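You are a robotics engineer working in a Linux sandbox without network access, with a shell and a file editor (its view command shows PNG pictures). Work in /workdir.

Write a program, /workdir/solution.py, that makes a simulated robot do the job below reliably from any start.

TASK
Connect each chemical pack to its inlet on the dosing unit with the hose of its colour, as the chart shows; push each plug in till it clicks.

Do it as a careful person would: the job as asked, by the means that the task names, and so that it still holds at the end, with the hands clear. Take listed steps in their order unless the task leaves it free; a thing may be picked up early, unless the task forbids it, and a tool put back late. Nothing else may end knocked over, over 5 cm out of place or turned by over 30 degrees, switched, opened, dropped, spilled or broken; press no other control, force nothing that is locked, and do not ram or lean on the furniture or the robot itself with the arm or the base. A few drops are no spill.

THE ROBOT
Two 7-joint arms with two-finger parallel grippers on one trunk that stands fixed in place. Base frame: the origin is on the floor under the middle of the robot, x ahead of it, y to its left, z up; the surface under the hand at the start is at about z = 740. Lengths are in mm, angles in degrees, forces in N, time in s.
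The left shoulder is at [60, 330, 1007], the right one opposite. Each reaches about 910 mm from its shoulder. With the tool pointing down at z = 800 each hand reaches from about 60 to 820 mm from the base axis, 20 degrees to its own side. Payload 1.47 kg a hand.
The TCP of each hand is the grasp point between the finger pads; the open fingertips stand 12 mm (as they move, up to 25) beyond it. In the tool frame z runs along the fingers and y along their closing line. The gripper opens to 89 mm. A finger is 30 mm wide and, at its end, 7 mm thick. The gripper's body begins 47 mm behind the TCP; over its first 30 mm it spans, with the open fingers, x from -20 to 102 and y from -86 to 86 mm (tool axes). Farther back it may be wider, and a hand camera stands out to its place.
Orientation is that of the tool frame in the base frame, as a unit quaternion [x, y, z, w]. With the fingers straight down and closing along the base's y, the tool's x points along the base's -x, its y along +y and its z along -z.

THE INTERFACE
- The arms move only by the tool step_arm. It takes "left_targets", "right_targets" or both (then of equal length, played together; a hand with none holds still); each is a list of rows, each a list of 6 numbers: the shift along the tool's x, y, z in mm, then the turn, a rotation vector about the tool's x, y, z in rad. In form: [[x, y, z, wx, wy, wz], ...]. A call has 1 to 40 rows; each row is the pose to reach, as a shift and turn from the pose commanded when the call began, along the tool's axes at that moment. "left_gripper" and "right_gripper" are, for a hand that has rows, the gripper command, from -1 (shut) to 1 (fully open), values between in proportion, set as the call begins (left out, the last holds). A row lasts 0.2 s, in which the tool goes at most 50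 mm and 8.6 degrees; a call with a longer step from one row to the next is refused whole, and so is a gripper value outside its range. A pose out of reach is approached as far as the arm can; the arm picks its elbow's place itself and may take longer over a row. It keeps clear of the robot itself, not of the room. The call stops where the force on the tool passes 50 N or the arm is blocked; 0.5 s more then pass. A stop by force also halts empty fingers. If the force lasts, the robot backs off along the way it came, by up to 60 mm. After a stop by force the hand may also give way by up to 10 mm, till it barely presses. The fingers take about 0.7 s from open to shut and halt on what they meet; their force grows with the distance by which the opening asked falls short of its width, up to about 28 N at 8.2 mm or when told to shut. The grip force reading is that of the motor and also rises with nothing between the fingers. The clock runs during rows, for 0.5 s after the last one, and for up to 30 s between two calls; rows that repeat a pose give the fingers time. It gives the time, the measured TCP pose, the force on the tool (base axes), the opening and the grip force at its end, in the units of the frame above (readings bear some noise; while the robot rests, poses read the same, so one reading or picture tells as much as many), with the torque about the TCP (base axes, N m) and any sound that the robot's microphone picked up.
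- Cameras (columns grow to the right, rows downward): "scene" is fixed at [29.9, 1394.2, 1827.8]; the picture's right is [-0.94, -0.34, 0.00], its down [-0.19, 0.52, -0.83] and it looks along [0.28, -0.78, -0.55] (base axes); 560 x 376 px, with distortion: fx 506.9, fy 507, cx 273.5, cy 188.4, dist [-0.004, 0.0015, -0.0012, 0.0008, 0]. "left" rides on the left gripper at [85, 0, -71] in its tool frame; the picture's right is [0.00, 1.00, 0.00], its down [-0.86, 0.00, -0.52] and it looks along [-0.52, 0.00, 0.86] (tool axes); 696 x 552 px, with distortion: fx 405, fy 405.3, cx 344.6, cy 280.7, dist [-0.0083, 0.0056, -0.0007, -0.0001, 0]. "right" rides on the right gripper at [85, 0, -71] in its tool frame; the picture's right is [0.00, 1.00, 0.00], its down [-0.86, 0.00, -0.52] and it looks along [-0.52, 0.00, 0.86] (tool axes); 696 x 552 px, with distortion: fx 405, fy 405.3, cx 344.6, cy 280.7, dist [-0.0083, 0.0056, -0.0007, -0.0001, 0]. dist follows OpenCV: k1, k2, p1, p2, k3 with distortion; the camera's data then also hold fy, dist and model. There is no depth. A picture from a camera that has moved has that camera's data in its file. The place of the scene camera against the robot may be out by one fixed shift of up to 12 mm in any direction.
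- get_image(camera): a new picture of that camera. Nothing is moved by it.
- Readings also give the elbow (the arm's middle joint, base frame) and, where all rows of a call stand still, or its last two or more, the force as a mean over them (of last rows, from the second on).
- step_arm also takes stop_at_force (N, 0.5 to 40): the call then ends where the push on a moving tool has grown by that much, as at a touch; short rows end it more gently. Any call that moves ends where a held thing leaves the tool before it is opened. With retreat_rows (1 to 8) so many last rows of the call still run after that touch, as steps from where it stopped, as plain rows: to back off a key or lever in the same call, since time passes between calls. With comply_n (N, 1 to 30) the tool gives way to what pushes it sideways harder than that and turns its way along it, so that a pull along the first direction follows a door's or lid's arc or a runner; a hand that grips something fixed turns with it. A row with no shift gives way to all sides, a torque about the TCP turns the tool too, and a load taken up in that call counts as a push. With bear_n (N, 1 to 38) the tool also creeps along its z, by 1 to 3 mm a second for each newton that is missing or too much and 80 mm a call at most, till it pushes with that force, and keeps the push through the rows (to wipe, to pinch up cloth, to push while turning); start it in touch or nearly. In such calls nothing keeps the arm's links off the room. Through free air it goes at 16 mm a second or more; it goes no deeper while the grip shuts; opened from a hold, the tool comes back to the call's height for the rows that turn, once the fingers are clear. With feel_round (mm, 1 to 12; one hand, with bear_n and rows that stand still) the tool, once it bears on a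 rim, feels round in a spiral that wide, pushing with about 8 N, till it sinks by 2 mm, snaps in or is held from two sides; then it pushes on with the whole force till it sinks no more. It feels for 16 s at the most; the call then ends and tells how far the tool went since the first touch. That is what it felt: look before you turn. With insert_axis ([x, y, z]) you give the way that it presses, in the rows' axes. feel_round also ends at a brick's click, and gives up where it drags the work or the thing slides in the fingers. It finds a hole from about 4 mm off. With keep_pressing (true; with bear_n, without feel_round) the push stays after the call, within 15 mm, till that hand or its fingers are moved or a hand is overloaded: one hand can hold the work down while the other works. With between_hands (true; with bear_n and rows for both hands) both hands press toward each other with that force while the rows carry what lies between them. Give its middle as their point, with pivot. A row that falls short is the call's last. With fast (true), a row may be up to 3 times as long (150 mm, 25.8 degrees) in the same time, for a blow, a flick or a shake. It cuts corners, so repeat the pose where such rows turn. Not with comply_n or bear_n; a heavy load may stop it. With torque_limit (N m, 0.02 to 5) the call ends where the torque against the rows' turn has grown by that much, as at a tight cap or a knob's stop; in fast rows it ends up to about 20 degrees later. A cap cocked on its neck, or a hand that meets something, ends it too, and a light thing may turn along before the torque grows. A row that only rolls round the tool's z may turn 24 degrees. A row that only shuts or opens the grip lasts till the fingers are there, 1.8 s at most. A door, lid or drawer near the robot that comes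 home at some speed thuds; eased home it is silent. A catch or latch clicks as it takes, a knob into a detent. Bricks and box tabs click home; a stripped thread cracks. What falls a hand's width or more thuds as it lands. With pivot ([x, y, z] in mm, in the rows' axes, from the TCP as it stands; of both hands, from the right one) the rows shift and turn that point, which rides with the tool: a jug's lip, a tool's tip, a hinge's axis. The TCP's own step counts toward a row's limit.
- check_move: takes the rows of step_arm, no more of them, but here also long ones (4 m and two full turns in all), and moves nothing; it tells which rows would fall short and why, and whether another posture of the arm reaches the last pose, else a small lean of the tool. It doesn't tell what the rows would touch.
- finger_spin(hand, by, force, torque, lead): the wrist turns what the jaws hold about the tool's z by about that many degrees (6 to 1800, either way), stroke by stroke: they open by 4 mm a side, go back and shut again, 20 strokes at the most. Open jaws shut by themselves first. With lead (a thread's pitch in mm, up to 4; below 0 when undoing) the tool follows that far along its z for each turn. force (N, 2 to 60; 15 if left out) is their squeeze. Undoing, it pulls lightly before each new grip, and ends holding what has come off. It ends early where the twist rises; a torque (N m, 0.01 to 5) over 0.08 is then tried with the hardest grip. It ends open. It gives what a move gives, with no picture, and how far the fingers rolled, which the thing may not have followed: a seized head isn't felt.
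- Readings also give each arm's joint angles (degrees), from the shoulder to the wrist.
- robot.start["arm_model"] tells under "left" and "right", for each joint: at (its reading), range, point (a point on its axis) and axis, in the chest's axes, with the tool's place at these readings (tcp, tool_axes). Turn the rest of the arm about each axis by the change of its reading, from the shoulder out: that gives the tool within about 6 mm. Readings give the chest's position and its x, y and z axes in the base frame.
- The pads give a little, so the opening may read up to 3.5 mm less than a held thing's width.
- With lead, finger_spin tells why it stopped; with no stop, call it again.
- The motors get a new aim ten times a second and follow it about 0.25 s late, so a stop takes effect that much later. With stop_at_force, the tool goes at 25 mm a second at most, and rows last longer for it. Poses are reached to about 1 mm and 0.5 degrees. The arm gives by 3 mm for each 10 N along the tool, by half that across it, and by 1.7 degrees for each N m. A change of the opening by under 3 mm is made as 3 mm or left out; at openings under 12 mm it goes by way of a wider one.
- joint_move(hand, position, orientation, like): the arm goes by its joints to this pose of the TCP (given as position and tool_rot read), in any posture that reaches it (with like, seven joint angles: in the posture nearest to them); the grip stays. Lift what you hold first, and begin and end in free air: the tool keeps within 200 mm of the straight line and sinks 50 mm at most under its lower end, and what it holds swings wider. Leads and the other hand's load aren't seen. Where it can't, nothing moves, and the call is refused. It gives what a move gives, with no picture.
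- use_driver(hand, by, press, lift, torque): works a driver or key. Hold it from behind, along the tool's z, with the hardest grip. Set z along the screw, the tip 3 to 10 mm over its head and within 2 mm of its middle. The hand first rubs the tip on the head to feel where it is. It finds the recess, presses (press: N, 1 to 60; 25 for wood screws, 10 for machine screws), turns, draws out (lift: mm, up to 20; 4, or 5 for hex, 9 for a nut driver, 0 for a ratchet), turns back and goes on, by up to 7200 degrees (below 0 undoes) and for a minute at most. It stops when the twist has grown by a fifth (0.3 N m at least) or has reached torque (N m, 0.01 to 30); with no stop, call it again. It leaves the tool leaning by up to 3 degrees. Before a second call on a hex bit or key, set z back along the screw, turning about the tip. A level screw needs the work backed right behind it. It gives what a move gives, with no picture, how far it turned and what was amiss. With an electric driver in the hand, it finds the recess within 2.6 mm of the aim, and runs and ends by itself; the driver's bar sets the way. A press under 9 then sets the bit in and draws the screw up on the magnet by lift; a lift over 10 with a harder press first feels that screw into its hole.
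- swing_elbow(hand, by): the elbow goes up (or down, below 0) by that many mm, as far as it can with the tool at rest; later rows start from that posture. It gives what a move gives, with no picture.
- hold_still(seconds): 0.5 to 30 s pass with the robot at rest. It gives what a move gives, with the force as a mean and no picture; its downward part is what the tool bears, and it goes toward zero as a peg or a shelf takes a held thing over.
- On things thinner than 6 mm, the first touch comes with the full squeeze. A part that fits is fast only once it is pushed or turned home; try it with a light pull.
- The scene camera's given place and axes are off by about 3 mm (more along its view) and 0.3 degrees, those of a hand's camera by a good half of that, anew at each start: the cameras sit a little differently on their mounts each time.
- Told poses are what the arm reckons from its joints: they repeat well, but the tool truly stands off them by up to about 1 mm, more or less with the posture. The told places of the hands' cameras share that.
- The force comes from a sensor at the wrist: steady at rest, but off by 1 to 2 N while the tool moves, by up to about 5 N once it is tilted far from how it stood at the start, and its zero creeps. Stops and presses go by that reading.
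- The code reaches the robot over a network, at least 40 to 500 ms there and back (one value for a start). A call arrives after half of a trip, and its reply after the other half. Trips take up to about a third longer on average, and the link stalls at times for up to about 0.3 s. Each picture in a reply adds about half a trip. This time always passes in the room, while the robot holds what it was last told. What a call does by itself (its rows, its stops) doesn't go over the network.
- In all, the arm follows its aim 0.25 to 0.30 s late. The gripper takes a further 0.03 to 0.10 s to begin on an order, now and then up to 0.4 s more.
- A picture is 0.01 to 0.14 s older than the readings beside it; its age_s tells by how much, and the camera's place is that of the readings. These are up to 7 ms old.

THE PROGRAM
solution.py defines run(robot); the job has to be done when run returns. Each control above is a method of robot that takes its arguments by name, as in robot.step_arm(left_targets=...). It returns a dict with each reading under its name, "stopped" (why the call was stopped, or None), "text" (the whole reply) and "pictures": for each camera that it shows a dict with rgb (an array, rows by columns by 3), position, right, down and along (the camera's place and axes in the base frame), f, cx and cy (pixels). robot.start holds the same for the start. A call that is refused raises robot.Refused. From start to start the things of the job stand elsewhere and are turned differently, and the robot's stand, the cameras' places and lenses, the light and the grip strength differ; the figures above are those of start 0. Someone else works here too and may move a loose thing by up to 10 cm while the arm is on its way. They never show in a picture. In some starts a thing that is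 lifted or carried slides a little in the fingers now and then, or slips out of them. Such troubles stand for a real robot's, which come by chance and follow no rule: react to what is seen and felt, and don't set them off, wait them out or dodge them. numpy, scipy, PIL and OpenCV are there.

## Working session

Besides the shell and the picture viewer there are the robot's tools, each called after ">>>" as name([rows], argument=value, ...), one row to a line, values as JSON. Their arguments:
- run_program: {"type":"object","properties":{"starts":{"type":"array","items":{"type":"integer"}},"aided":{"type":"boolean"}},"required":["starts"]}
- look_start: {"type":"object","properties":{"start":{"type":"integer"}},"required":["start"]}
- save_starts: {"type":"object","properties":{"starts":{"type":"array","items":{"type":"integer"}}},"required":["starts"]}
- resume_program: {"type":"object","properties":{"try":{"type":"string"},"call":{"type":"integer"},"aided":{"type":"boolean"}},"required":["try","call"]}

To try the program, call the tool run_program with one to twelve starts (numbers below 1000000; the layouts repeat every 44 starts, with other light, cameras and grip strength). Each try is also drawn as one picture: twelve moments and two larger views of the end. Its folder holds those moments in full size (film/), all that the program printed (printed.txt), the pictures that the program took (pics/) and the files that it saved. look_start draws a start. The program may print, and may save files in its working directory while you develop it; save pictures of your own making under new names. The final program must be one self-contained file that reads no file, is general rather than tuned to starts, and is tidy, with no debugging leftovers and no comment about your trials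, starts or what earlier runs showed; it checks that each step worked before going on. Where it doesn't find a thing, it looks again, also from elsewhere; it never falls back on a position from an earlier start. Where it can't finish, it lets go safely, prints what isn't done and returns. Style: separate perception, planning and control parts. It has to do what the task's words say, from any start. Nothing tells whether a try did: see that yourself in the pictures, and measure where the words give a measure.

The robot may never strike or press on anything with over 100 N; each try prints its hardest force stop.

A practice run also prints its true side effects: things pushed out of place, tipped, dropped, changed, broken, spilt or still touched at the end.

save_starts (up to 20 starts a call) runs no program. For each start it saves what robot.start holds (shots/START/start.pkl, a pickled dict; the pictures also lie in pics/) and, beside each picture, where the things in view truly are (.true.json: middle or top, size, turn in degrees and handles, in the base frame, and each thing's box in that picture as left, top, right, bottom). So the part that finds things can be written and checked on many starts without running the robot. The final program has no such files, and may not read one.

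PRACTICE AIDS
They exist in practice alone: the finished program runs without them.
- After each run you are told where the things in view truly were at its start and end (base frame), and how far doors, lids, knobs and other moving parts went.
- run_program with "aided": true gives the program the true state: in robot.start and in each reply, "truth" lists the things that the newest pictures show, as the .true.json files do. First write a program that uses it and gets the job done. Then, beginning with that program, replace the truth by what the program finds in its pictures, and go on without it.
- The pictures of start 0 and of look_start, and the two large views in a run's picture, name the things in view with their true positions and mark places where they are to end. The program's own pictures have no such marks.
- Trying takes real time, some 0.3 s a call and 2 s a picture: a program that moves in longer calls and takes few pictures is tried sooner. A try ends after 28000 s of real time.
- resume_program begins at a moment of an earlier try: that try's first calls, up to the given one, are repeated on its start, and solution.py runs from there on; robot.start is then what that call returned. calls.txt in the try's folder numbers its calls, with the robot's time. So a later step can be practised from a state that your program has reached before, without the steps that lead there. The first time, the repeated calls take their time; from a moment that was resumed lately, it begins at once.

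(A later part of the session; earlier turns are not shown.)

View /workdir/runs/017_start13/film.png

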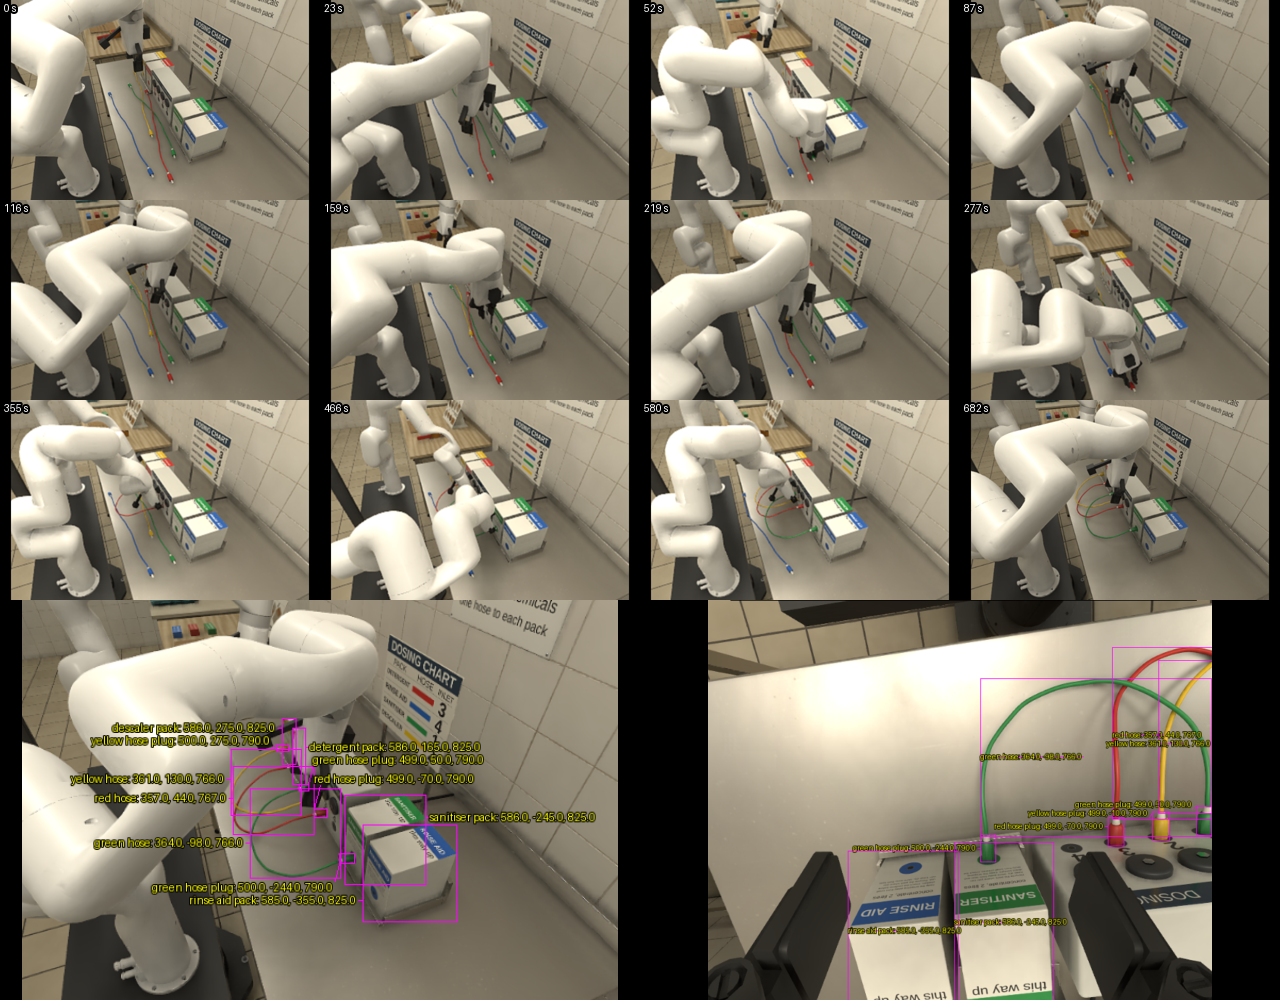

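```bash
cd /workdir && ls && wc -l src/*.py && cat src/a_common.py && cat build.sh
```

```text
__pycache__
build.sh
dev
pics
runs
shots
solution.py
src
start0
   128 src/a_common.py
   614 src/b_perception.py
   692 src/c_planning.py
   145 src/d_control.py
   529 src/e_job.py
  2108 total
"""Connect each chemical pack to its inlet on the dosing unit with the hose of its colour.

Parts: facts and geometry, perception, planning, control, and the job that ties them together.
Lengths are in mm, angles in degrees and forces in N.
"""
import itertools
from contextlib import suppress
from dataclasses import dataclass
from functools import cached_property, lru_cache

import cv2
import numpy as np
from scipy import ndimage
from scipy.optimize import least_squares, linear_sum_assignment
from scipy.spatial.transform import Rotation

# ======================================================================================
# Facts and geometry
# ======================================================================================

HANDS = {"left": 1.0, "right": -1.0}            # the side of the robot that each arm is on
SHOULDER, WRIST = np.array([60.0, 330.0, 1007.0]), 230.0     # the left one; how far the wrist is behind the TCP
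UP = np.array([0.0, 0.0, 1.0])
FINGERS_DOWN = np.diag([-1.0, 1.0, -1.0])
TABLE = 740.0
TABLE_DEPTH, TABLE_HALF_WIDTH = 280.0, 640.0     # from the middle of the station's front

# Hue and saturation of the hoses, their plugs and the discs on the packs.
COLOURS = {"red": (0.0, 0.56), "yellow": (49.0, 0.60), "green": (139.0, 0.42), "blue": (221.0, 0.52)}

# A plug, along its axis from the middle of its eight-sided barrel.
BARREL_R, BARREL_HALF, TAPER, TAPER_R = 9.0, 14.0, 5.0, 6.5
SPIGOT, COLLAR, COLLAR_R, HOSE_R, HOSE_LENGTH = 14.0, 8.0, 4.6, 3.2, 540.0
TIP = np.array([BARREL_HALF + SPIGOT, 0.0, 0.0])
PLUGS_APART = HOSE_LENGTH + 2 * (BARREL_HALF + COLLAR)

# The station: the discs round the sockets, and what stands out from its front.
PACK_DISC_R, INLET_DISC_R, HOLE_R = 16.0, 14.0, 4.3
PACK_HALF_WIDTH, STATION_HEIGHT, STATION_DEPTH, CHART_BEHIND = 62.0, 192.0, 175.0, 135.0
RAIL_OUT, RAIL_HEIGHT, PUMP_OUT, PUMP_R, PUMP_HEIGHT = 13.0, 14.0, 15.0, 23.0, 123.0

# The gripper, in the tool frame.
FULL_OPENING, PAD_HALF, PAD_THICK, FINGER_END = 89.0, 15.0, 7.0, 25.5


class Trouble(Exception):
    """A step did not work; the hand is to be made safe and the step planned anew."""


class Moved(Exception):
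    """A plug is not where it was seen; the step is to be planned anew."""


def unit(v):
    v = np.asarray(v, float)
    return v / np.linalg.norm(v, axis=-1, keepdims=True)


def turn(axis, degrees):
    return Rotation.from_rotvec(np.radians(degrees) * np.asarray(axis, float)).as_matrix()


def heading(v):
    return float(np.degrees(np.arctan2(v[1], v[0])))


def pitch_of(v):
    return float(np.degrees(np.arctan2(v[2], np.hypot(v[0], v[1]))))


def axis_frame(yaw, pitch=0.0, roll=0.0):
    """A frame whose x has this heading and rises by pitch; roll turns it about that x."""
    return turn(UP, yaw) @ turn([0, 1, 0], -pitch) @ turn([1, 0, 0], roll)


def level(pose):
    """The same axis, without roll."""
    along = pose.R[:, 0]
    return Pose(pose.p, axis_frame(heading(along), pitch_of(along)))


def tool_axes(yaw, tilt, roll=0.0):
    """Fingers down, then tilted towards the heading, with the camera trailing."""
    return axis_frame(yaw, 0.0, roll) @ axis_frame(0.0, tilt) @ FINGERS_DOWN


def tool_angles(axes):
    """The yaw, tilt and roll that give these tool axes."""
    yaw, roll, pitch = Rotation.from_matrix(axes @ FINGERS_DOWN).as_euler("ZXY", degrees=True)
    return np.array([yaw, -pitch, roll])


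@dataclass
class Pose:
    p: np.ndarray
    R: np.ndarray

    def apply(self, points):
        return np.asarray(points, float) @ self.R.T + self.p

    def local(self, points):
        return (np.asarray(points, float) - self.p) @ self.R

    def __matmul__(self, other):
        return Pose(self.apply(other.p), self.R @ other.R)

    def inverse(self):
        return Pose(-self.p @ self.R, self.R.T)

    def shifted(self, by):
        return Pose(self.p + np.asarray(by, float), self.R)

    def slid(self, by):
        """Shifted along its own axes."""
        return Pose(self.apply(by), self.R)

    def turned(self, yaw, pitch=0.0, roll=0.0):
        """Turned about its own axes."""
        return Pose(self.p, self.R @ axis_frame(yaw, pitch, roll))

    def gap(self, other):
        """Distance and angle to another pose."""
        angle = Rotation.from_matrix(self.R.T @ other.R).magnitude()
        return float(np.linalg.norm(other.p - self.p)), float(np.degrees(angle))

    def towards(self, other, share):
        spin = Rotation.from_matrix(self.R.T @ other.R).as_rotvec()
        return Pose(self.p + share * (other.p - self.p), self.R @ Rotation.from_rotvec(share * spin).as_matrix())
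#!/bin/bash
# build.sh [final]
cd /workdir; if [ "$1" = final ]; then cat src/*.py > solution.py; else cat src/*.py dev/debug.py > solution.py; fi
python3 -m py_compile solution.py && wc -l solution.py
```

```bash
cd /workdir && cat src/c_planning.py
```

```text
# ======================================================================================
# Planning
# ======================================================================================

PLUGGING_TILT = 26.0        # keeps the gripper's body off the station while the barrel is pushed home
FINGER_SETBACK = 2.0        # of the fingers' front corners behind the barrel's front
HOVER = 60.0                # from where a grasp is approached
CARRY_HEIGHT = 88.0         # over the table, of a plug that comes up to its socket
PLUG_BOXES = np.array([[(-x, -r, -r), (x, r, r)] for x, r in ((BARREL_HALF + 1.0, BARREL_R), (TIP[0], COLLAR_R))])
HANDS_APART = 380.0         # how far apart two plugs have to lie to be taken by both hands


@dataclass(eq=False)
class Socket:
    """The pose has its origin in the mouth and its x leading in."""
    colour: str
    kind: str
    pose: Pose
    state: str = "empty"        # then "entered" and "clicked"
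    misses: int = 0             # how often its plug could not be picked up where it now lies
    snags: int = 0              # how often its hose was caught on the way to it
    presses: int = 0            # how often its plug was taken anew to be pushed home

    @property
    def radius(self):
        return PACK_DISC_R if self.kind == "pack" else INLET_DISC_R

    @property
    def seat(self):
        """The pose of a plug that is home."""
        return self.pose.slid([-BARREL_HALF, 0.0, 0.0])


@dataclass
class Station:
    frame: Pose
    sockets: list

    def y(self, thing):
        """How far to the left of the station's middle a socket or a plug is."""
        return float(self.frame.local(thing.pose.p)[1])

    def back(self, point):
        """How far in front of the station a point is."""
        return float(-self.frame.local(point)[0])

    def free_sockets(self, colour):
        """Left to right."""
        return sorted((s for s in self.sockets if s.colour == colour and s.state == "empty"), key=self.y, reverse=True)

    def mate(self, socket):
        return next(s for s in self.sockets if s.colour == socket.colour and s is not socket)

    def side(self, socket):
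        """1 for the left one of a hose's sockets, -1 for the right one."""
        return HANDS[self.hand_for(socket)]

    def hand_for(self, socket):
        """The left end of a hose is plugged by the left hand, and the right end by the right."""
        return "left" if self.y(socket) > self.y(self.mate(socket)) else "right"

    def pose(self, back, side, height, tilt, yaw=0.0):
        """A tool pose so far in front of the station, to its left and over the table."""
        return self.frame @ Pose(np.array([-back, side, height], float), tool_axes(yaw, tilt))

    def in_loop(self, colour, points):
        """How far points lie, seen from above, inside the loop that a connected hose makes; below 0 outside."""
        a, b = (self.y(s) for s in self.sockets if s.colour == colour)
        radius = abs(a - b) / 2
        legs = 2 * BARREL_HALF + COLLAR + (HOSE_LENGTH - np.pi * radius) / 2
        local = self.frame.local(points)
        return radius - np.hypot(np.maximum(-local[..., 0] - legs, 0.0), local[..., 1] - (a + b) / 2)

    def snares(self, socket):
        """The colours of the loops that a plug must not lie in: on its way to this socket its hose would hook round them."""
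        side = self.side(socket)
        return [colour for colour in COLOURS if all(side * (self.y(s) - self.y(socket)) > 0 for s in self.sockets if s.colour == colour)]

    def is_snared(self, end, colour):
        """Whether an end's plug lies in such a loop, or so near to a loop to come that it may get into it."""
        margin = -22.0 if self.free_sockets(colour) else 5.0
        return end.plug is not None and colour in self.snares(end.socket) and self.in_loop(colour, end.plug.pose.p) > margin

    def on_hose(self, colour, points):
        """Points at the height that a hose has there: it lies on the table, or sags down to it from its sockets."""
        hanging = 0.0 if self.free_sockets(colour) else np.interp(-self.frame.local(points)[..., 0], [70.0, 230.0], [46.0, 0.0])
        return points + (TABLE + HOSE_R + hanging - points[..., 2])[..., None] * UP

    def boxes(self):
        """What the gripper has to keep off, as lower and upper corners in the station's frame."""
        ys = [self.y(s) for s in self.sockets]
        boxes = [([0, min(ys) - PACK_HALF_WIDTH, 0], [STATION_DEPTH, max(ys) + PACK_HALF_WIDTH, STATION_HEIGHT]),
                 ([CHART_BEHIND - 20, min(ys), 0], [STATION_DEPTH, max(ys), 600])]
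        for socket, y in zip(self.sockets, ys):
            if socket.kind == "pack":
                boxes.append(([-RAIL_OUT, y - PACK_HALF_WIDTH, 0], [0, y + PACK_HALF_WIDTH, RAIL_HEIGHT]))
            else:
                boxes.append(([-PUMP_OUT, y - PUMP_R, PUMP_HEIGHT - PUMP_R], [0, y + PUMP_R, PUMP_HEIGHT + PUMP_R]))
            if socket.state != "empty":
                z = self.frame.local(socket.pose.p)[2]
                boxes.append(([-2 * BARREL_HALF - COLLAR - 6, y - BARREL_R, z - BARREL_R], [0, y + BARREL_R, z + BARREL_R]))
        return np.array(boxes, float)

    def clearance(self, tool, opening):
        return box_distance(self.frame.local(tool.apply(gripper_points(opening))), self.boxes())

    def backed_off(self, tool, opening, margin):
        """The tool pose, drawn away from the station till it is clear by the margin."""
        while (lack := margin - self.clearance(tool, opening)) > 0:
            tool = tool.shifted(-self.frame.R[:, 0] * max(lack, 2.0))
        return tool


def box_distance(points, boxes):
    """The least distance of points from boxes; below 0 inside."""
    beyond = np.maximum(boxes[:, None, 0] - points, points - boxes[:, None, 1])
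    return float((np.linalg.norm(np.maximum(beyond, 0), axis=-1) + np.minimum(beyond.max(-1), 0)).min())


@lru_cache
def gripper_points(opening):
    """Points along the outer edges of the gripper, its camera and the wrist, in the tool frame."""
    pad, knuckle = opening / 2 + PAD_THICK, 51.0 + 0.46 * opening
    edges = [[(x * PAD_HALF, pad, FINGER_END), (x * PAD_HALF, pad + 6, 17), (x * PAD_HALF, pad + 7, -5),
              (x * PAD_HALF, knuckle - 5, -30), (x * PAD_HALF, knuckle, -42), (x * 20, knuckle - 3, -55),
              (x * 30, 53, -80), (x * 30, 53, -150), (x * 32, 32, -180), (x * 32, 32, -300)] for x in (1, -1)]
    edges += [[(-20, 0, -47), (-20, 50, -47)], [(-56, 0, -78), (-56, 28, -78), (-56, 28, -120), (-45, 0, -180), (-45, 0, -300)],
              [(30, 25, -47), (96, 14, -62), (108, 14, -87), (45, 0, -180), (45, 0, -300)], [(0, 45, -180), (0, 45, -300)]]
    points = np.vstack([np.linspace(a, b, 2 + int(np.linalg.norm(np.subtract(a, b)) / 10))
                        for edge in edges for a, b in zip(edge, edge[1:])])
    return np.vstack([points, points * [1, -1, 1]])


def lowest_point(tool, opening):
    return float(tool.apply(gripper_points(opening))[:, 2].min() - TABLE)


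# --------------------------------------------------------------------------- reach and routes

def wrist_yaw(hand, yaw):
    """The yaw as the wrist of this hand winds it: from -60 to 300 towards the hand's own side."""
    side = HANDS[hand]
    return side * ((side * yaw + 60.0) % 360.0 - 60.0)


def strain(hand, *tools):
    """How awkward it is for an arm to go through tool poses: 0 where it is easy, infinite out of its range."""
    side = HANDS[hand]
    yaws = np.array([side * wrist_yaw(hand, tool_angles(tool.R)[0]) for tool in tools])
    across = np.array([-side * tool.p[1] for tool in tools])
    folded = np.array([225.0 - np.linalg.norm(tool.apply(-WRIST * UP) - SHOULDER * [1, side, 1]) for tool in tools])
    if yaws.min() < -35.0 or yaws.max() > 250.0 or across.max() > 260.0 or folded.max() > 35.0:
        return np.inf
    return float(np.maximum([-yaws / 5, (yaws - 150) / 20, across / 100, folded / 8], 0.0).sum())


def routes(starts, goals, station, openings):
    """For each hand, waypoints that wind the wrist the way it can go and keep off the station.

    The hands arrive together, and they turn early, so that a hose between them bends away from the station.
    """
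    angles = {hand: np.array([tool_angles(starts[hand].R), tool_angles(goals[hand].R)]) for hand in goals}
    for hand in goals:
        angles[hand][:, 0] = wrist_yaw(hand, angles[hand][:, 0])
    length = max(max(starts[hand].gap(goal)[0], 5.0 * np.ptp(angles[hand], axis=0).max()) for hand, goal in goals.items())
    shares = np.linspace(0.0, 1.0, 2 + int(length / 36.0))[1:-1]
    paths = {}
    for hand, goal in goals.items():
        start, opening, (first, last) = starts[hand], openings[hand], angles[hand]
        path = [Pose(start.p + s * (goal.p - start.p), tool_axes(*(first + s * (1.6 - 0.6 * s) * (last - first)))) for s in shares]
        if station is not None:
            margins = np.minimum(station.clearance(start, opening) + 0.2 * shares * length,
                                 station.clearance(goal, opening) + 0.2 * (1 - shares) * length)
            path = [station.backed_off(pose, opening, min(margin, 20.0) - 0.5) for pose, margin in zip(path, margins)]
        paths[hand] = path + [goal]
    return paths


def carry_stops(station, start, goal, slack, snags):
    """The poses by which a plug is carried: up till its hose is clear of the loose ones, then out round the loops.

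    After each snag the way is another.
    """
    back, height = ((215.0, 190.0), (140.0, 130.0), (265.0, 130.0))[snags % 3]
    lifted = start.slid([-slack, 0.0, 0.0])
    yaws = [heading(station.frame.R.T @ pose.R[:, 0]) for pose in (start, goal)]
    near, far = (goal, start) if abs(yaws[0]) > abs(yaws[1]) else (start, goal)
    side = station.frame.local(far.towards(near, 0.3).p)[1]
    outside = station.frame @ Pose(np.array([-back, side, height]), axis_frame(0.62 * max(yaws, key=abs)))
    return [start.towards(lifted, 0.25).shifted(25.0 * UP), Pose(np.r_[lifted.p[:2], TABLE + 130.0], start.R), outside,
            Pose(np.r_[goal.p[:2], TABLE + CARRY_HEIGHT], goal.R)]


def parking(hand):
    return Pose(np.array([330.0, 420.0 * HANDS[hand], 1100.0]), tool_axes(40.0 * HANDS[hand], 0.0))


# --------------------------------------------------------------------------- grasps

@dataclass(eq=False)
class End:
    """A loose end of a hose: its socket, its plug if that is in sight, and about where the plug ought to lie."""
    socket: Socket
    plug: Plug
    rest: Pose


@dataclass
class Grasp:
    """A way to take hold: "plug" is fit to push the plug home, "shift" only to move it, "drag" takes its hose.

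    thing is what comes between the fingers, with its x towards the tip; the plug's middle lies so far beyond it.
    """
    kind: str
    hand: str
    end: End
    thing: Pose
    tool: Pose
    opening: float
    cost: float
    beyond: float = 0.0

    @property
    def width(self):
        return 2 * (HOSE_R if self.kind == "drag" else BARREL_R)

    @property
    def hover(self):
        return self.tool.shifted(HOVER * UP) if self.kind == "plug" else self.tool.slid([0.0, 0.0, -HOVER])

    def tool_for(self, place):
        """The tool pose, rolled upright, that lays the plug down at a place."""
        held = level(self.thing).inverse() @ self.tool
        roll = tool_angles(held.R)[2] * np.sign(held.R[0, 0])
        tool = place.slid([-self.beyond, 0.0, 0.0]).turned(0.0, 0.0, roll) @ held
        return tool.shifted(max(0.8 - lowest_point(tool, 24), 0.8) * UP)

    def strain_to(self, place):
        """How awkward it is to take the plug to a place; infinite if the wrist would wind the long way round."""
        tools = self.tool, self.tool_for(place)
        first, last = (wrist_yaw(self.hand, tool_angles(tool.R)[0]) for tool in tools)
        return strain(self.hand, *tools) if abs(last - first) < 180.0 else np.inf


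def tethered(station, grasp, tool):
    """The tool pose, drawn in towards the hose's other end if that is plugged and the hose would not reach."""
    mate = station.mate(grasp.end.socket)
    span = (tool @ grasp.tool.inverse() @ grasp.thing).p - mate.seat.p
    reach = 0.9 * (PLUGS_APART - grasp.beyond) - 35.0
    return tool if mate.state == "empty" else tool.shifted(min(reach - np.linalg.norm(span), 0.0) * unit(span))


def plugging_tool(plug_pose):
    """The tool pose that holds a barrel deep between the pads and leaves its front free."""
    axes = tool_axes(0.0, PLUGGING_TILT)
    front, rear = axes @ [-PAD_HALF, 0.0, FINGER_END], axes @ [PAD_HALF, 0.0, FINGER_END]
    return level(plug_pose) @ Pose(np.array([BARREL_HALF - FINGER_SETBACK - front[0], 0.0, 1.0 - BARREL_R - rear[2]]), axes)


def pinching_tool(thing, opening, roll, floor):
    """Fingers square across a thing, reaching as far past its axis as stays over the floor; and how far that is."""
    tool = thing @ Pose(np.zeros(3), tool_axes(0.0, 0.0, roll))
    tool = tool.slid([0.0, 0.0, 7.0 - FINGER_END])
    short = max(floor - lowest_point(tool, opening), 0.0) / -tool.R[2, 2]
    return tool.slid([0.0, 0.0, -short]), 7.0 - short


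def finger_clutter(station, scene, tool, opening, colour, width):
    """Whether a hose is where the fingers come down and shut, and whether one runs over what they are to take."""
    xs, ys = np.arange(-PAD_HALF, PAD_HALF + 1, 2.0), np.arange(width / 2 + 1.5, opening / 2 + PAD_THICK + 1.0, 1.5)
    soles = grid(xs, np.r_[ys, -ys], [FINGER_END]).reshape(-1, 3)
    beside, soles = np.abs(soles[:, 1]) > width / 2 + 5.0, tool.apply(soles)
    in_the_way = np.zeros(len(soles), bool)
    for name in COLOURS:
        points = station.on_hose(name, soles)
        in_the_way |= shows(scene.shots, points, [name]) & (soles[:, 2] < points[:, 2] + HOSE_R) & (beside | (name != colour))
    between = tool.apply(grid(xs, np.arange(-width / 2, width / 2, 2.0), [FINGER_END]).reshape(-1, 3))
    between[:, 2] = TABLE + width
    return in_the_way.sum() > 2, shows(scene.shots, between, [name for name in COLOURS if name != colour]).sum() > 4


def is_clear(station, scene, tool, opening, own=None):
    """Whether the gripper is off the station and off the other loose plugs."""
    points = tool.apply(gripper_points(opening))
    return station.clearance(tool, opening) > 2.0 and all(
        box_distance(plug.pose.local(points), PLUG_BOXES) > 1.5 for plug in scene.plugs if plug is not own)


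def plugging_grasps(station, scene, end):
    """The grasp that is fit to push an end's plug home, if there is room for it."""
    hand, opening, tool = station.hand_for(end.socket), 2 * BARREL_R + 6.0, plugging_tool(end.plug.pose)
    sunk = max(0.7 - lowest_point(tool, opening), 0.0)
    tool = tool.shifted(sunk * UP)
    grasp = Grasp("plug", hand, end, end.plug.pose, tool, opening, strain(hand, tool))
    fits = (sunk < 2.0 and is_clear(station, scene, tool, opening, end.plug) and station.clearance(grasp.hover, opening) > 2.0
            and not any(finger_clutter(station, scene, tool, opening, end.plug.colour, grasp.width)))
< truncated lines 299-457 >
...est: its cost, whether it crosses a hose, and whether it unties one."""
    station, tangle, end, colour = layout.station, layout.tangle, grasp.end, grasp.end.socket.colour
    costs, crosses, unties = np.zeros(len(middles)), np.zeros(len(middles), bool), np.zeros(len(middles), bool)
    if colour not in tangle.courses:
        return costs, crosses, unties
    course, side = tangle.courses[colour], station.side(end.socket)
    before = np.c_[course.xs, course.ys, np.full(len(course.xs), BARREL_R)][::int(side)]
    before = before[np.linspace(0, len(before) - 1, 48).astype(int)]
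    after = moved_hose(before, level(station.frame.inverse() @ grasp.thing), grasp.beyond, middles, yaw)
    pinned = any(c.under == colour and side * (c.y - station.frame.local(grasp.thing.p)[1]) > 0 for c in tangle.crossings)
    costs += 12.0 * pinned
    for other in set(tangle.courses) - {colour}:
        (tail, head), (tails, heads) = (outer_offsets(points, tangle.courses[other]) for points in (before, after))
        lifted, knotted = head * heads < 0, other in tangle.above(colour)
        if not next((c.top == colour for c in tangle.met(colour, side) if other in (c.top, c.under)), False):
            costs += lifted * (80.0 if knotted else 3.0)
        elif knotted and not pinned and grasp.beyond < 130.0:
            unties |= lifted & (np.abs(heads) > 25.0)
        costs += 12.0 * (tail * tails < 0)
        crosses |= lifted
    costs -= 30.0 * unties
    for plug in (p for p in layout.scene.plugs if p.colour != colour):
        near = [np.linalg.norm(points - station.frame.local(plug.pose.p), axis=-1).min(-1) for points in (before, after)]
        costs += np.interp(near[1], [14.0, 32.0], [7.0, 0.0]) - np.interp(near[0], [14.0, 32.0], [7.0, 0.0])
    tails, tail = after[:, 1], before[1]
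    costs += np.minimum(layout.crowding(colour, tails, unit(before[2] - before[0])), 5.0) + np.linalg.norm(tails - tail, axis=1) / 40.0
    for snare in station.snares(station.mate(end.socket)):
        costs += (4.0 if station.free_sockets(snare) else 25.0) * (station.in_loop(snare, station.frame.apply(tails)) > -25.0)
    costs += np.maximum(min(tail[0], 45.0 - TABLE_DEPTH) - tails[:, 0], 0.0) / 1.5 + np.maximum(tails[:, 0] - max(tail[0], -80.0), 0.0) / 4.0
    costs += np.maximum(min(before[:, 0].min(), 35.0 - TABLE_DEPTH) - after[..., 0].min(1), 0.0) / 3.0
    costs += np.maximum(np.abs(tails[:, 1]) - max(abs(tail[1]), TABLE_HALF_WIDTH - 90.0), 0.0) / 2.0
    return costs, crosses, unties


def can_lay(station, grasp, pose):
    tool = grasp.tool_for(pose)
    return grasp.strain_to(pose) < 15.0 and station.clearance(tool, 24) > 5.0 and tethered(station, grasp, tool).gap(tool)[0] < 1.0


def moving_stops(station, grasp, place):
    """The tool poses by which an end is moved: straight up, to its full height, and over the place.

    A hose that hangs from its socket over the table's edge is hauled up close to that socket.
    """
    mate = station.mate(grasp.end.socket)
    up, over = grasp.tool.slid([0.0, 0.0, -28.0]), grasp.tool_for(place.pose).shifted(place.lift * UP)
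    raised = up.towards(over, min(grasp.beyond / 900.0, 0.4))
    if grasp.end.plug is None and mate.state != "empty":
        raised = Pose(mate.pose.apply([-100.0, 0.0, 0.0]), raised.R)
    raised = Pose(np.r_[raised.p[:2], max(over.p[2], up.p[2])], up.R)
    return [up] + [station.backed_off(tethered(station, grasp, tool), 18, 2.0) for tool in (raised, over)]


def best_place(layout, end, spoilt, grasp=None):
    """Where an end's plug can best lie to be taken for plugging; None if there is no room.

    That is away from other hoses and from the spoilt spots, and the way there does not lead over a connected hose.
    """
    station, colour, hand = layout.station, end.socket.colour, layout.station.hand_for(end.socket)
    near = station.frame.inverse() @ end.rest
    ys = near.p[1] + np.r_[-260.0:-160.0:20.0, -160.0:160.0:8.0, 160.0:261.0:20.0]
    middles = grid(np.arange(50.0 - TABLE_DEPTH, -70.0, 8.0), ys[np.abs(ys) < TABLE_HALF_WIDTH - 60.0], [BARREL_R]).reshape(-1, 3)
    if station.mate(end.socket).state != "empty":
        middles = middles[np.linalg.norm(middles - station.frame.local(station.mate(end.socket).pose.p), axis=1) < 0.85 * PLUGS_APART]
    fixed = np.linalg.norm(middles - near.p, axis=1) / 20.0 + np.maximum(85.0 - TABLE_DEPTH - middles[:, 0], 0.0) / 10.0
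    for spot in spoilt:
        fixed += 10.0 * (np.linalg.norm(middles - station.frame.local(spot), axis=1) < 32.0)
    for snare in station.snares(end.socket):
        if station.free_sockets(snare) or station.mate(end.socket).state == "empty" and not station.is_snared(end, snare):
            fixed += 20.0 * (station.in_loop(snare, station.frame.apply(middles)) > -32.0)
    start, beyond = (station.frame.inverse() @ grasp.thing, grasp.beyond) if grasp else (near, 0.0)
    ways = np.linspace(start.p, middles - beyond * near.R[:, 0], 30)
    others = set(COLOURS) - {colour}
    passes = layout.room(ways, others).min(0) < 10.0
    fixed += 12.0 * (layout.room(ways, others - set(layout.tangle.courses)).min(0) < 6.0)
    yaw, swings = heading(near.R[:, 0]), np.zeros(len(middles))
    if end.plug and end.rest.gap(end.plug.pose)[0] < 30.0:
        yaw, tail = easy_yaw(hand, start), near.p - 0.8 * PLUGS_APART * unit(near.R[:, 0] + [0.0, 2.0 * HANDS[hand], 0.0])
        swings = np.degrees(np.arcsin(np.cross(unit(near.p - tail), unit(middles - tail))[:, 2]))
    options = []
    for change in HANDS[hand] * np.array([15.0, 0.0, -15.0, -30.0, -45.0]):
        axes = axis_frame(yaw + change)
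        costs, crosses, unties = upheaval(layout, grasp, middles, yaw + change) if grasp else np.zeros((3, len(middles)))
        costs = costs + fixed + np.abs(change - swings) / 8.0 * (1.0 + beyond / 150.0) + layout.crowding(colour, middles, axes[:, 0])
        lifts = np.maximum(np.select([crosses > 0, passes], [75.0, 45.0], 28.0), beyond * (0.45 if end.plug else 0.7))
        options += zip(costs, middles, [axes] * len(middles), lifts, unties)
    for cost, middle, axes, lift, unties in sorted(options, key=lambda option: option[0])[:1500]:
        pose = station.frame @ Pose(middle, axes)
        tool = plugging_tool(pose)
        if strain(hand, tool) < 3.0 and station.clearance(tool, 2 * BARREL_R + 6.0) > 16.0 and (
                grasp is None or can_lay(station, grasp, pose)):
            return Place(pose, cost, lift, bool(unties))
    return None


# --------------------------------------------------------------------------- what to do next

def hindrance(layout, first, later):
    """How much it hinders that the hose of the first ends is connected before that of the later ones.

    The first one throws off what lies on it and may brush what lies farther out over the edge; its loop
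    covers the later one's plugs or snares them.
    """
    station, colour = layout.station, first[0].socket.colour
    backs = [np.mean([station.back((end.plug.pose if end.plug else end.rest).p) for end in ends]) for ends in (first, later)]
    cost = max(backs[1] - backs[0], 0.0) / 20.0 + 100.0 * (later[0].socket.colour in layout.tangle.lying_on(colour))
    cost += 30.0 * (len(later) < len(first))
    for end in (end for end in later if end.plug):
        inside = station.in_loop(colour, end.plug.pose.p)
        cost += 4.0 * (abs(inside) < 25.0) + 3.0 * (inside > 0.0 > station.in_loop(colour, end.socket.seat.p))
        cost += 8.0 * station.is_snared(end, colour) + max(station.back(end.plug.pose.p) - TABLE_DEPTH + 65.0, 0.0) / 4.0
    return cost


def costs_of_going_first(layout):
    """For each hose with a loose end, the hindrance of the best order that begins with it."""
    pairs = [[hindrance(layout, first, later) for later in layout.hoses] for first in layout.hoses]
    orders = {order: sum(pairs[i][j] for i, j in itertools.combinations(order, 2)) for order in itertools.permutations(range(len(pairs)))}
    return [min(cost for order, cost in orders.items() if order[0] == i) for i in range(len(pairs))]


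def at_the_edge(station, plug):
    return plug is not None and max(station.back(plug.pose.p) + 14.0, station.back(plug.pose.apply(TIP)) + 4.0) > TABLE_DEPTH


def is_astray(station, end):
    """Whether an end has to be moved whatever else is done."""
    if end.plug is None or end.rest.gap(end.plug.pose)[0] > 30.0 or at_the_edge(station, end.plug):
        return True
    tool = plugging_tool(end.plug.pose)
    return strain(station.hand_for(end.socket), tool) > 10.0 or station.clearance(tool, 2 * BARREL_R + 6.0) < 4.0


class Planner:
    """Chooses the grasps of the next step, and does not repeat moves that did not help."""

    def __init__(self, station):
        self.station = station
        self.layout = None
        self.moves = []

    def price(self, grasp):
        if grasp.kind == "plug":
            return grasp.cost + 40.0 * max(grasp.end.socket.misses - 1, 0)
        like = [g for g in self.moves if g.kind == grasp.kind and g.end.socket is grasp.end.socket and g.thing.gap(grasp.thing)[0] < 20.0]
        return grasp.cost + 8.0 + sum(6.0 + 4.0 * (g.tool.gap(grasp.tool)[1] < 5.0) for g in like)

    def best(self, grasps):
        return min((grasp for grasp in grasps if grasp and np.isfinite(grasp.cost)), key=self.price, default=None)

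    def place(self, end, grasp=None):
        """Where to lay an end's plug: not where it was taken away from before."""
        spoilt = [g.end.plug.pose.p for g in self.moves + [grasp] if g and g.end.plug and g.end.socket is end.socket]
        return best_place(self.layout, end, spoilt, grasp)

    def stretches_to(self, end):
        """The bare stretches of an end's hose, as dragging_grasps takes them."""
        station, scene, colour = self.station, self.layout.scene, end.socket.colour
        stretches = [s for shot in scene.shots
                     for s in hose_stretches(shot, *table_span(station.frame, shot.camera.p, half_width=300.0), colour)]
        if end.plug:
            return [(leading(s, end.plug.pose.p - s.p), s.gap(end.plug.pose)[0]) for s in stretches]
        mate = station.mate(end.socket)
        known = [mate.seat] if mate.state != "empty" else [p.pose for p in scene.plugs if p.colour == colour]
        origin = min(known or stretches, key=lambda pose: station.side(end.socket) * pose.p[1], default=None)
        return [(leading(s, s.p - origin.p), max(PLUGS_APART - s.gap(origin)[0], 60.0)) for s in stretches]

    def move_price(self, grasp):
        """The price of a grasp together with that of the place that it leads to."""
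        place = None if grasp.kind == "plug" else self.place(grasp.end, grasp)
        return self.price(grasp) + (0.0 if grasp.kind == "plug" else place.cost if place else 100.0)

    def moving_grasp(self, end):
        """The best grasp to move an end to a better place: by its plug if that is easy, else by its hose."""
        station, scene = self.station, self.layout.scene
        shift = self.best(shifting_grasps(station, scene, end)) if end.plug else None
        if shift and self.price(shift) < 20.0 and self.place(end, shift):
            return shift
        drag = self.best(dragging_grasps(station, scene, end, self.stretches_to(end)))
        return min(filter(None, (shift, drag)), key=self.move_price, default=None)

    def grasp_for(self, end):
        """The grasp that plugs an end, or the one that moves it if it lies badly for that; or None."""
        grasp = None if is_astray(self.station, end) else self.best(plugging_grasps(self.station, self.layout.scene, end))
        return grasp if grasp and self.price(grasp) < 12.0 else self.best([grasp, self.moving_grasp(end)])

    def tidying(self, grasps):
        """The best move that brings in an end that is astray, or takes a knot out; None if there is no good one."""
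        moves = []
        for end, grasp in grasps.items():
            astray = is_astray(self.station, end) or self.layout.is_in_the_way(end)
            if not astray and not self.layout.knots(end):
                continue
            grasp = self.moving_grasp(end) if grasp and grasp.kind == "plug" else grasp
            place = grasp and self.place(end, grasp)
            if place and (astray or place.unties):
                urgency = 60.0 * self.layout.hangs(end) + 20.0 * at_the_edge(self.station, end.plug)
                moves.append((self.price(grasp) + place.cost - urgency, grasp))
        cost, grasp = min(moves, key=lambda move: move[0], default=(np.inf, None))
        return grasp if cost < 80.0 else None

    def making_way(self, colour):
        """The move that saves a plug from being snared by this hose or brushed over the edge; None if there is no good one."""
        def endangered(end):
            return self.station.is_snared(end, colour) or end.plug and self.station.back(end.plug.pose.p) > TABLE_DEPTH - 44.0

        for end in (end for ends in self.layout.hoses for end in ends if end.socket.colour != colour and endangered(end)):
            grasp = self.moving_grasp(end) if sum(g.end.socket is end.socket for g in self.moves) < 5 else None
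            place = grasp and self.place(end, grasp)
            if place and not endangered(End(end.socket, Plug(end.plug.colour, place.pose, 1.0), end.rest)) and self.price(grasp) + place.cost < 80.0:
                return grasp
        return None

    def next_grasps(self, scene):
        """One grasp that moves an end, or else the grasps that connect a hose; none if there are none.

        Tidying comes first, as connected hoses would make it harder. A hose that hangs over the
        table's edge and cannot be pulled in is first plugged by its other end, so that it cannot fall.
        """
        self.layout = layout = Layout(self.station, scene)
        grasps = {end: self.grasp_for(end) for ends in layout.hoses for end in ends}
        for ends in (ends for ends in layout.hoses if len(ends) == 2):
            for lost, other in (ends, ends[::-1]):
                if layout.hangs(lost) and not grasps[lost] and grasps[other] and grasps[other].kind == "plug":
                    return [grasps[other]]
        if grasp := self.tidying(grasps):
            return [grasp]
        steps = []
        for ends, cost in zip(layout.hoses, costs_of_going_first(layout)):
            found = sorted(((self.move_price(grasps[end]), grasps[end]) for end in ends if grasps[end]), key=lambda pair: pair[0])
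            moves = [grasp for _, grasp in found if grasp.kind != "plug"]
            cost += sum(price for price, _ in found) / 2 + 70.0 * (len(found) < len(ends))
            steps += [(cost, moves[:1] or [grasps[end] for end in ends if grasps[end]])] if found else []
        step = min(steps, key=lambda step: step[0], default=(0.0, []))[1]
        grasp = step and step[0].kind == "plug" and self.making_way(step[0].end.socket.colour)
        return [grasp] if grasp else step
```

```bash
cd /workdir && sed -n 296,460p src/c_planning.py
```

```text
    grasp = Grasp("plug", hand, end, end.plug.pose, tool, opening, strain(hand, tool))
    fits = (sunk < 2.0 and is_clear(station, scene, tool, opening, end.plug) and station.clearance(grasp.hover, opening) > 2.0
            and not any(finger_clutter(station, scene, tool, opening, end.plug.colour, grasp.width)))
    return [grasp] if fits else []


def shifting_grasps(station, scene, end):
    """The ways to pinch a plug's barrel, leaning away from what is near it."""
    grasps, opening, thing = [], 2 * BARREL_R + 5.0, level(end.plug.pose)
    for along in (0.0, 9.0, -9.0):
        for flip, roll, floor in itertools.product((0.0, 180.0), (0, 10, -10, 18, -18, 25, -25, 31, -31), (0.6, 2 * HOSE_R + 0.8)):
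            tool, depth = pinching_tool(thing.slid([along, 0.0, 0.0]).turned(flip), opening, roll, floor)
            if depth > -1.0 and is_clear(station, scene, tool, opening, end.plug):
                lying, over = finger_clutter(station, scene, tool, opening, end.plug.colour, 2 * BARREL_R)
                cost = (7.0 - depth) / 3.0 + abs(roll) / 20.0 + flip / 90.0 + abs(along) / 4.0 + 40.0 * lying + 25.0 * over
                grasps += [Grasp("shift", hand, end, thing, tool, opening, cost) for hand in HANDS]
        if any(grasp.cost < 5.0 for grasp in grasps):
            break
    for grasp in grasps:
        grasp.cost += grasp.strain_to(end.rest)
    return grasps


def dragging_grasps(station, scene, end, stretches):
    """The ways to pinch a hose; the stretches lead towards the end, each with the length from it to the plug's middle."""
    grasps, opening = [], 2 * HOSE_R + 12.0
    for stretch, beyond in sorted(stretches, key=lambda s: s[1]):
        if beyond < 45.0 or station.back(stretch.p) > TABLE_DEPTH + 8.0 or len(grasps) > 40:
            continue
        for flip, roll in itertools.product((0.0, 180.0), (0, 7, -7)):
            tool, _ = pinching_tool(stretch.turned(flip), opening, roll, 0.4)
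            if is_clear(station, scene, tool, opening) and not any(finger_clutter(station, scene, tool, opening, end.socket.colour, 2 * HOSE_R)):
                cost = 12.0 + beyond / 30.0 + abs(roll) / 4.0 + max(station.back(stretch.p) + 22.0 - TABLE_DEPTH, 0.0) / 4.0
                grasps += [Grasp("drag", hand, end, stretch, tool, opening, cost, beyond) for hand in HANDS]
    for grasp in grasps:
        grasp.cost += grasp.strain_to(end.rest)
    return grasps


def leading(stretch, direction):
    """The stretch, turned about if it leads against the direction."""
    return stretch if stretch.R[:, 0] @ direction > 0 else stretch.turned(180.0)


# --------------------------------------------------------------------------- where plugs are laid

def laid_out(station, socket, mate_plug=None):
    """Where a plug lies when its hose runs along the table from its other end."""
    side = station.side(socket)
    y = station.y(mate_plug) + side * 0.93 * PLUGS_APART if mate_plug else station.y(station.mate(socket)) + side * 0.78 * PLUGS_APART
    y = np.clip(y, 90.0 - TABLE_HALF_WIDTH, TABLE_HALF_WIDTH - 90.0)
    return station.frame @ Pose(np.array([-130.0, y, BARREL_R]), axis_frame(side * 85.0))


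def easy_yaw(hand, pose):
    """The heading nearest to that of a pose at which this hand takes a plug with ease."""
    return HANDS[hand] * np.clip(HANDS[hand] * wrist_yaw(hand, heading(pose.R[:, 0])), 15.0, 120.0)


def loose_ends(station, scene, colour):
    """The ends of a hose that are not plugged yet, left to right.

    A plug that is snared in a connected hose's loop is to be drawn out of it by the other end, if there is room.
    """
    sockets = station.free_sockets(colour)
    plugs = sorted((p for p in scene.plugs if p.colour == colour), key=station.y, reverse=True)
    if len(plugs) < len(sockets):
        plugs = plugs + [None, None] if not plugs or plugs[0].pose.R[1, 0] > 0 else [None] + plugs
    ends = []
    for socket, plug in zip(sockets, plugs):
        mate = next((p for p in plugs if p is not None and p is not plug), None)
        if plug is None or mate is not None and abs(station.y(plug) - station.y(mate)) < HANDS_APART:
            rest = laid_out(station, socket, mate)
        else:
            rest = Pose(np.r_[plug.pose.p[:2], TABLE + BARREL_R], axis_frame(easy_yaw(station.hand_for(socket), plug.pose)))
        ends.append(End(socket, plug, rest))
    for end, other in itertools.permutations(ends, 2):
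        legs = [s for s in station.sockets if not station.free_sockets(s.colour) and station.is_snared(other, s.colour)]
        side = station.side(end.socket)
        out = max([side * station.y(s) + PLUGS_APART + 25.0 for s in legs], default=np.inf)
        if out < TABLE_HALF_WIDTH - 70.0:
            end.rest = Pose(station.frame.apply([-np.clip(station.back(other.plug.pose.p), 90.0, 160.0), side * out, BARREL_R]), end.rest.R)
    return ends


class Layout:
    """The table as it was seen from above: the loose ends, how the hoses cross, and the room between them."""

    def __init__(self, station, scene):
        self.station, self.scene = station, scene
        self.tangle = Tangle(scene, station.frame, [c for c in COLOURS if len(station.free_sockets(c)) == 2])
        self.hoses = [ends for colour in COLOURS if (ends := loose_ends(station, scene, colour))]
        table = station.frame.apply(grid(np.arange(-TABLE_DEPTH, 0.0, 2.0), np.arange(-TABLE_HALF_WIDTH, TABLE_HALF_WIDTH, 2.0), [0.0]))
        self.distances = {}
        for colour in COLOURS:
            taken = scene.strength(station.on_hose(colour, table), colour) > 0.45
            self.distances[colour] = 2.0 * ndimage.distance_transform_edt(~taken) if taken.any() else np.full(taken.shape, 99.0)

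    def room(self, points, colours):
        """How far points of the station's frame are, seen from above, from the hoses of these colours."""
        size = np.array([TABLE_HALF_WIDTH, TABLE_DEPTH / 2])
        cells = np.clip((points[..., 1::-1] + [TABLE_HALF_WIDTH, TABLE_DEPTH]) / 2.0, 0.0, size - 1.0)
        return np.min([np.full(cells.shape[:-1], 99.0)] + [sample(self.distances[colour], cells) for colour in colours], axis=0)

    def crowding(self, colour, middles, along):
        """How much the other hoses would hinder taking a plug at each of these places."""
        room = self.room(middles[:, None] + np.outer([-18.0, 0.0, 18.0], along), set(COLOURS) - {colour}).min(1)
        return (np.maximum(34.0 - room, 0.0) / 4.0) ** 2

    def hangs(self, end):
        """Whether an end is out of sight because its hose runs over the table's edge."""
        distances = self.distances[end.socket.colour]
        return end.plug is None and min(distances[0].min(), distances[:, [0, -1]].min()) < 6.0

    def knots(self, end):
        """The hoses that an end has to be lifted over, as its hose lies both on and under them."""
        colour, outermost = end.socket.colour, {}
        for crossing in self.tangle.met(colour, self.station.side(end.socket)):
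            outermost.setdefault(crossing.under if crossing.top == colour else crossing.top, crossing)
        return {other for other, crossing in outermost.items() if crossing.top == colour and other in self.tangle.above(colour)}

    def is_in_the_way(self, end):
        """Whether an end's plug lies close to one that has to be lifted out of a knot."""
        return any(other is not end and end.plug and other.plug and self.knots(other) and other.plug.pose.gap(end.plug.pose)[0] < 50.0
                   for ends in self.hoses for other in ends)


@dataclass
class Place:
    """Where to lay a plug, how high to lift it on the way, and whether that takes a knot out."""
    pose: Pose
    cost: float
    lift: float
    unties: bool


def moved_hose(points, grasp, beyond, middles, yaw):
    """Where a hose lies once its plug was laid at each of the middles; all in the station's frame.

    The points lead from its other plug to the one that is moved. Near the grasp the hose
    goes with the hand, and farther off it only slides along.
    """
    far = np.linalg.norm(points - grasp.p, axis=1)
    points, far = points[:far.argmin() + 1], far[:far.argmin() + 1]
    axes = axis_frame(yaw)
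    grips = middles - beyond * axes[:, 0]
    carried = grips[:, None] + grasp.local(points) @ axes.T
    slides = np.linalg.norm(grips - points[0], axis=1) - far[0]
    slid = points + slides[:, None, None] * unit(grasp.p - points[0] + 1e-3)
    lag = np.interp(far, [0.0, 70.0, 260.0, 340.0], [0.0, 0.1, 0.9, 1.0]) * np.clip((far[0] - 120.0) / 200.0, 0.0, 1.0)
    outer = np.linspace(grips, middles + BARREL_HALF * axes[:, 0], 2 + int(beyond / 12.0), axis=1)
    return np.concatenate([carried + lag[:, None] * (slid - carried), outer], axis=1)


def outer_offsets(hoses, course):
    """How far beside a course each hose, given by points, is at the first and at the last point along it."""
    offsets = np.nan_to_num(hoses[..., 0] - course.at(hoses[..., 1]))
    return [np.take_along_axis(o, (o != 0).argmax(-1)[..., None], -1)[..., 0] for o in (offsets, offsets[..., ::-1])]


def upheaval(layout, grasp, middles, yaw):
    """What a move to each of the middles does to the rest: its cost, whether it crosses a hose, and whether it unties one."""
    station, tangle, end, colour = layout.station, layout.tangle, grasp.end, grasp.end.socket.colour
    costs, crosses, unties = np.zeros(len(middles)), np.zeros(len(middles), bool), np.zeros(len(middles), bool)
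    if colour not in tangle.courses:
```

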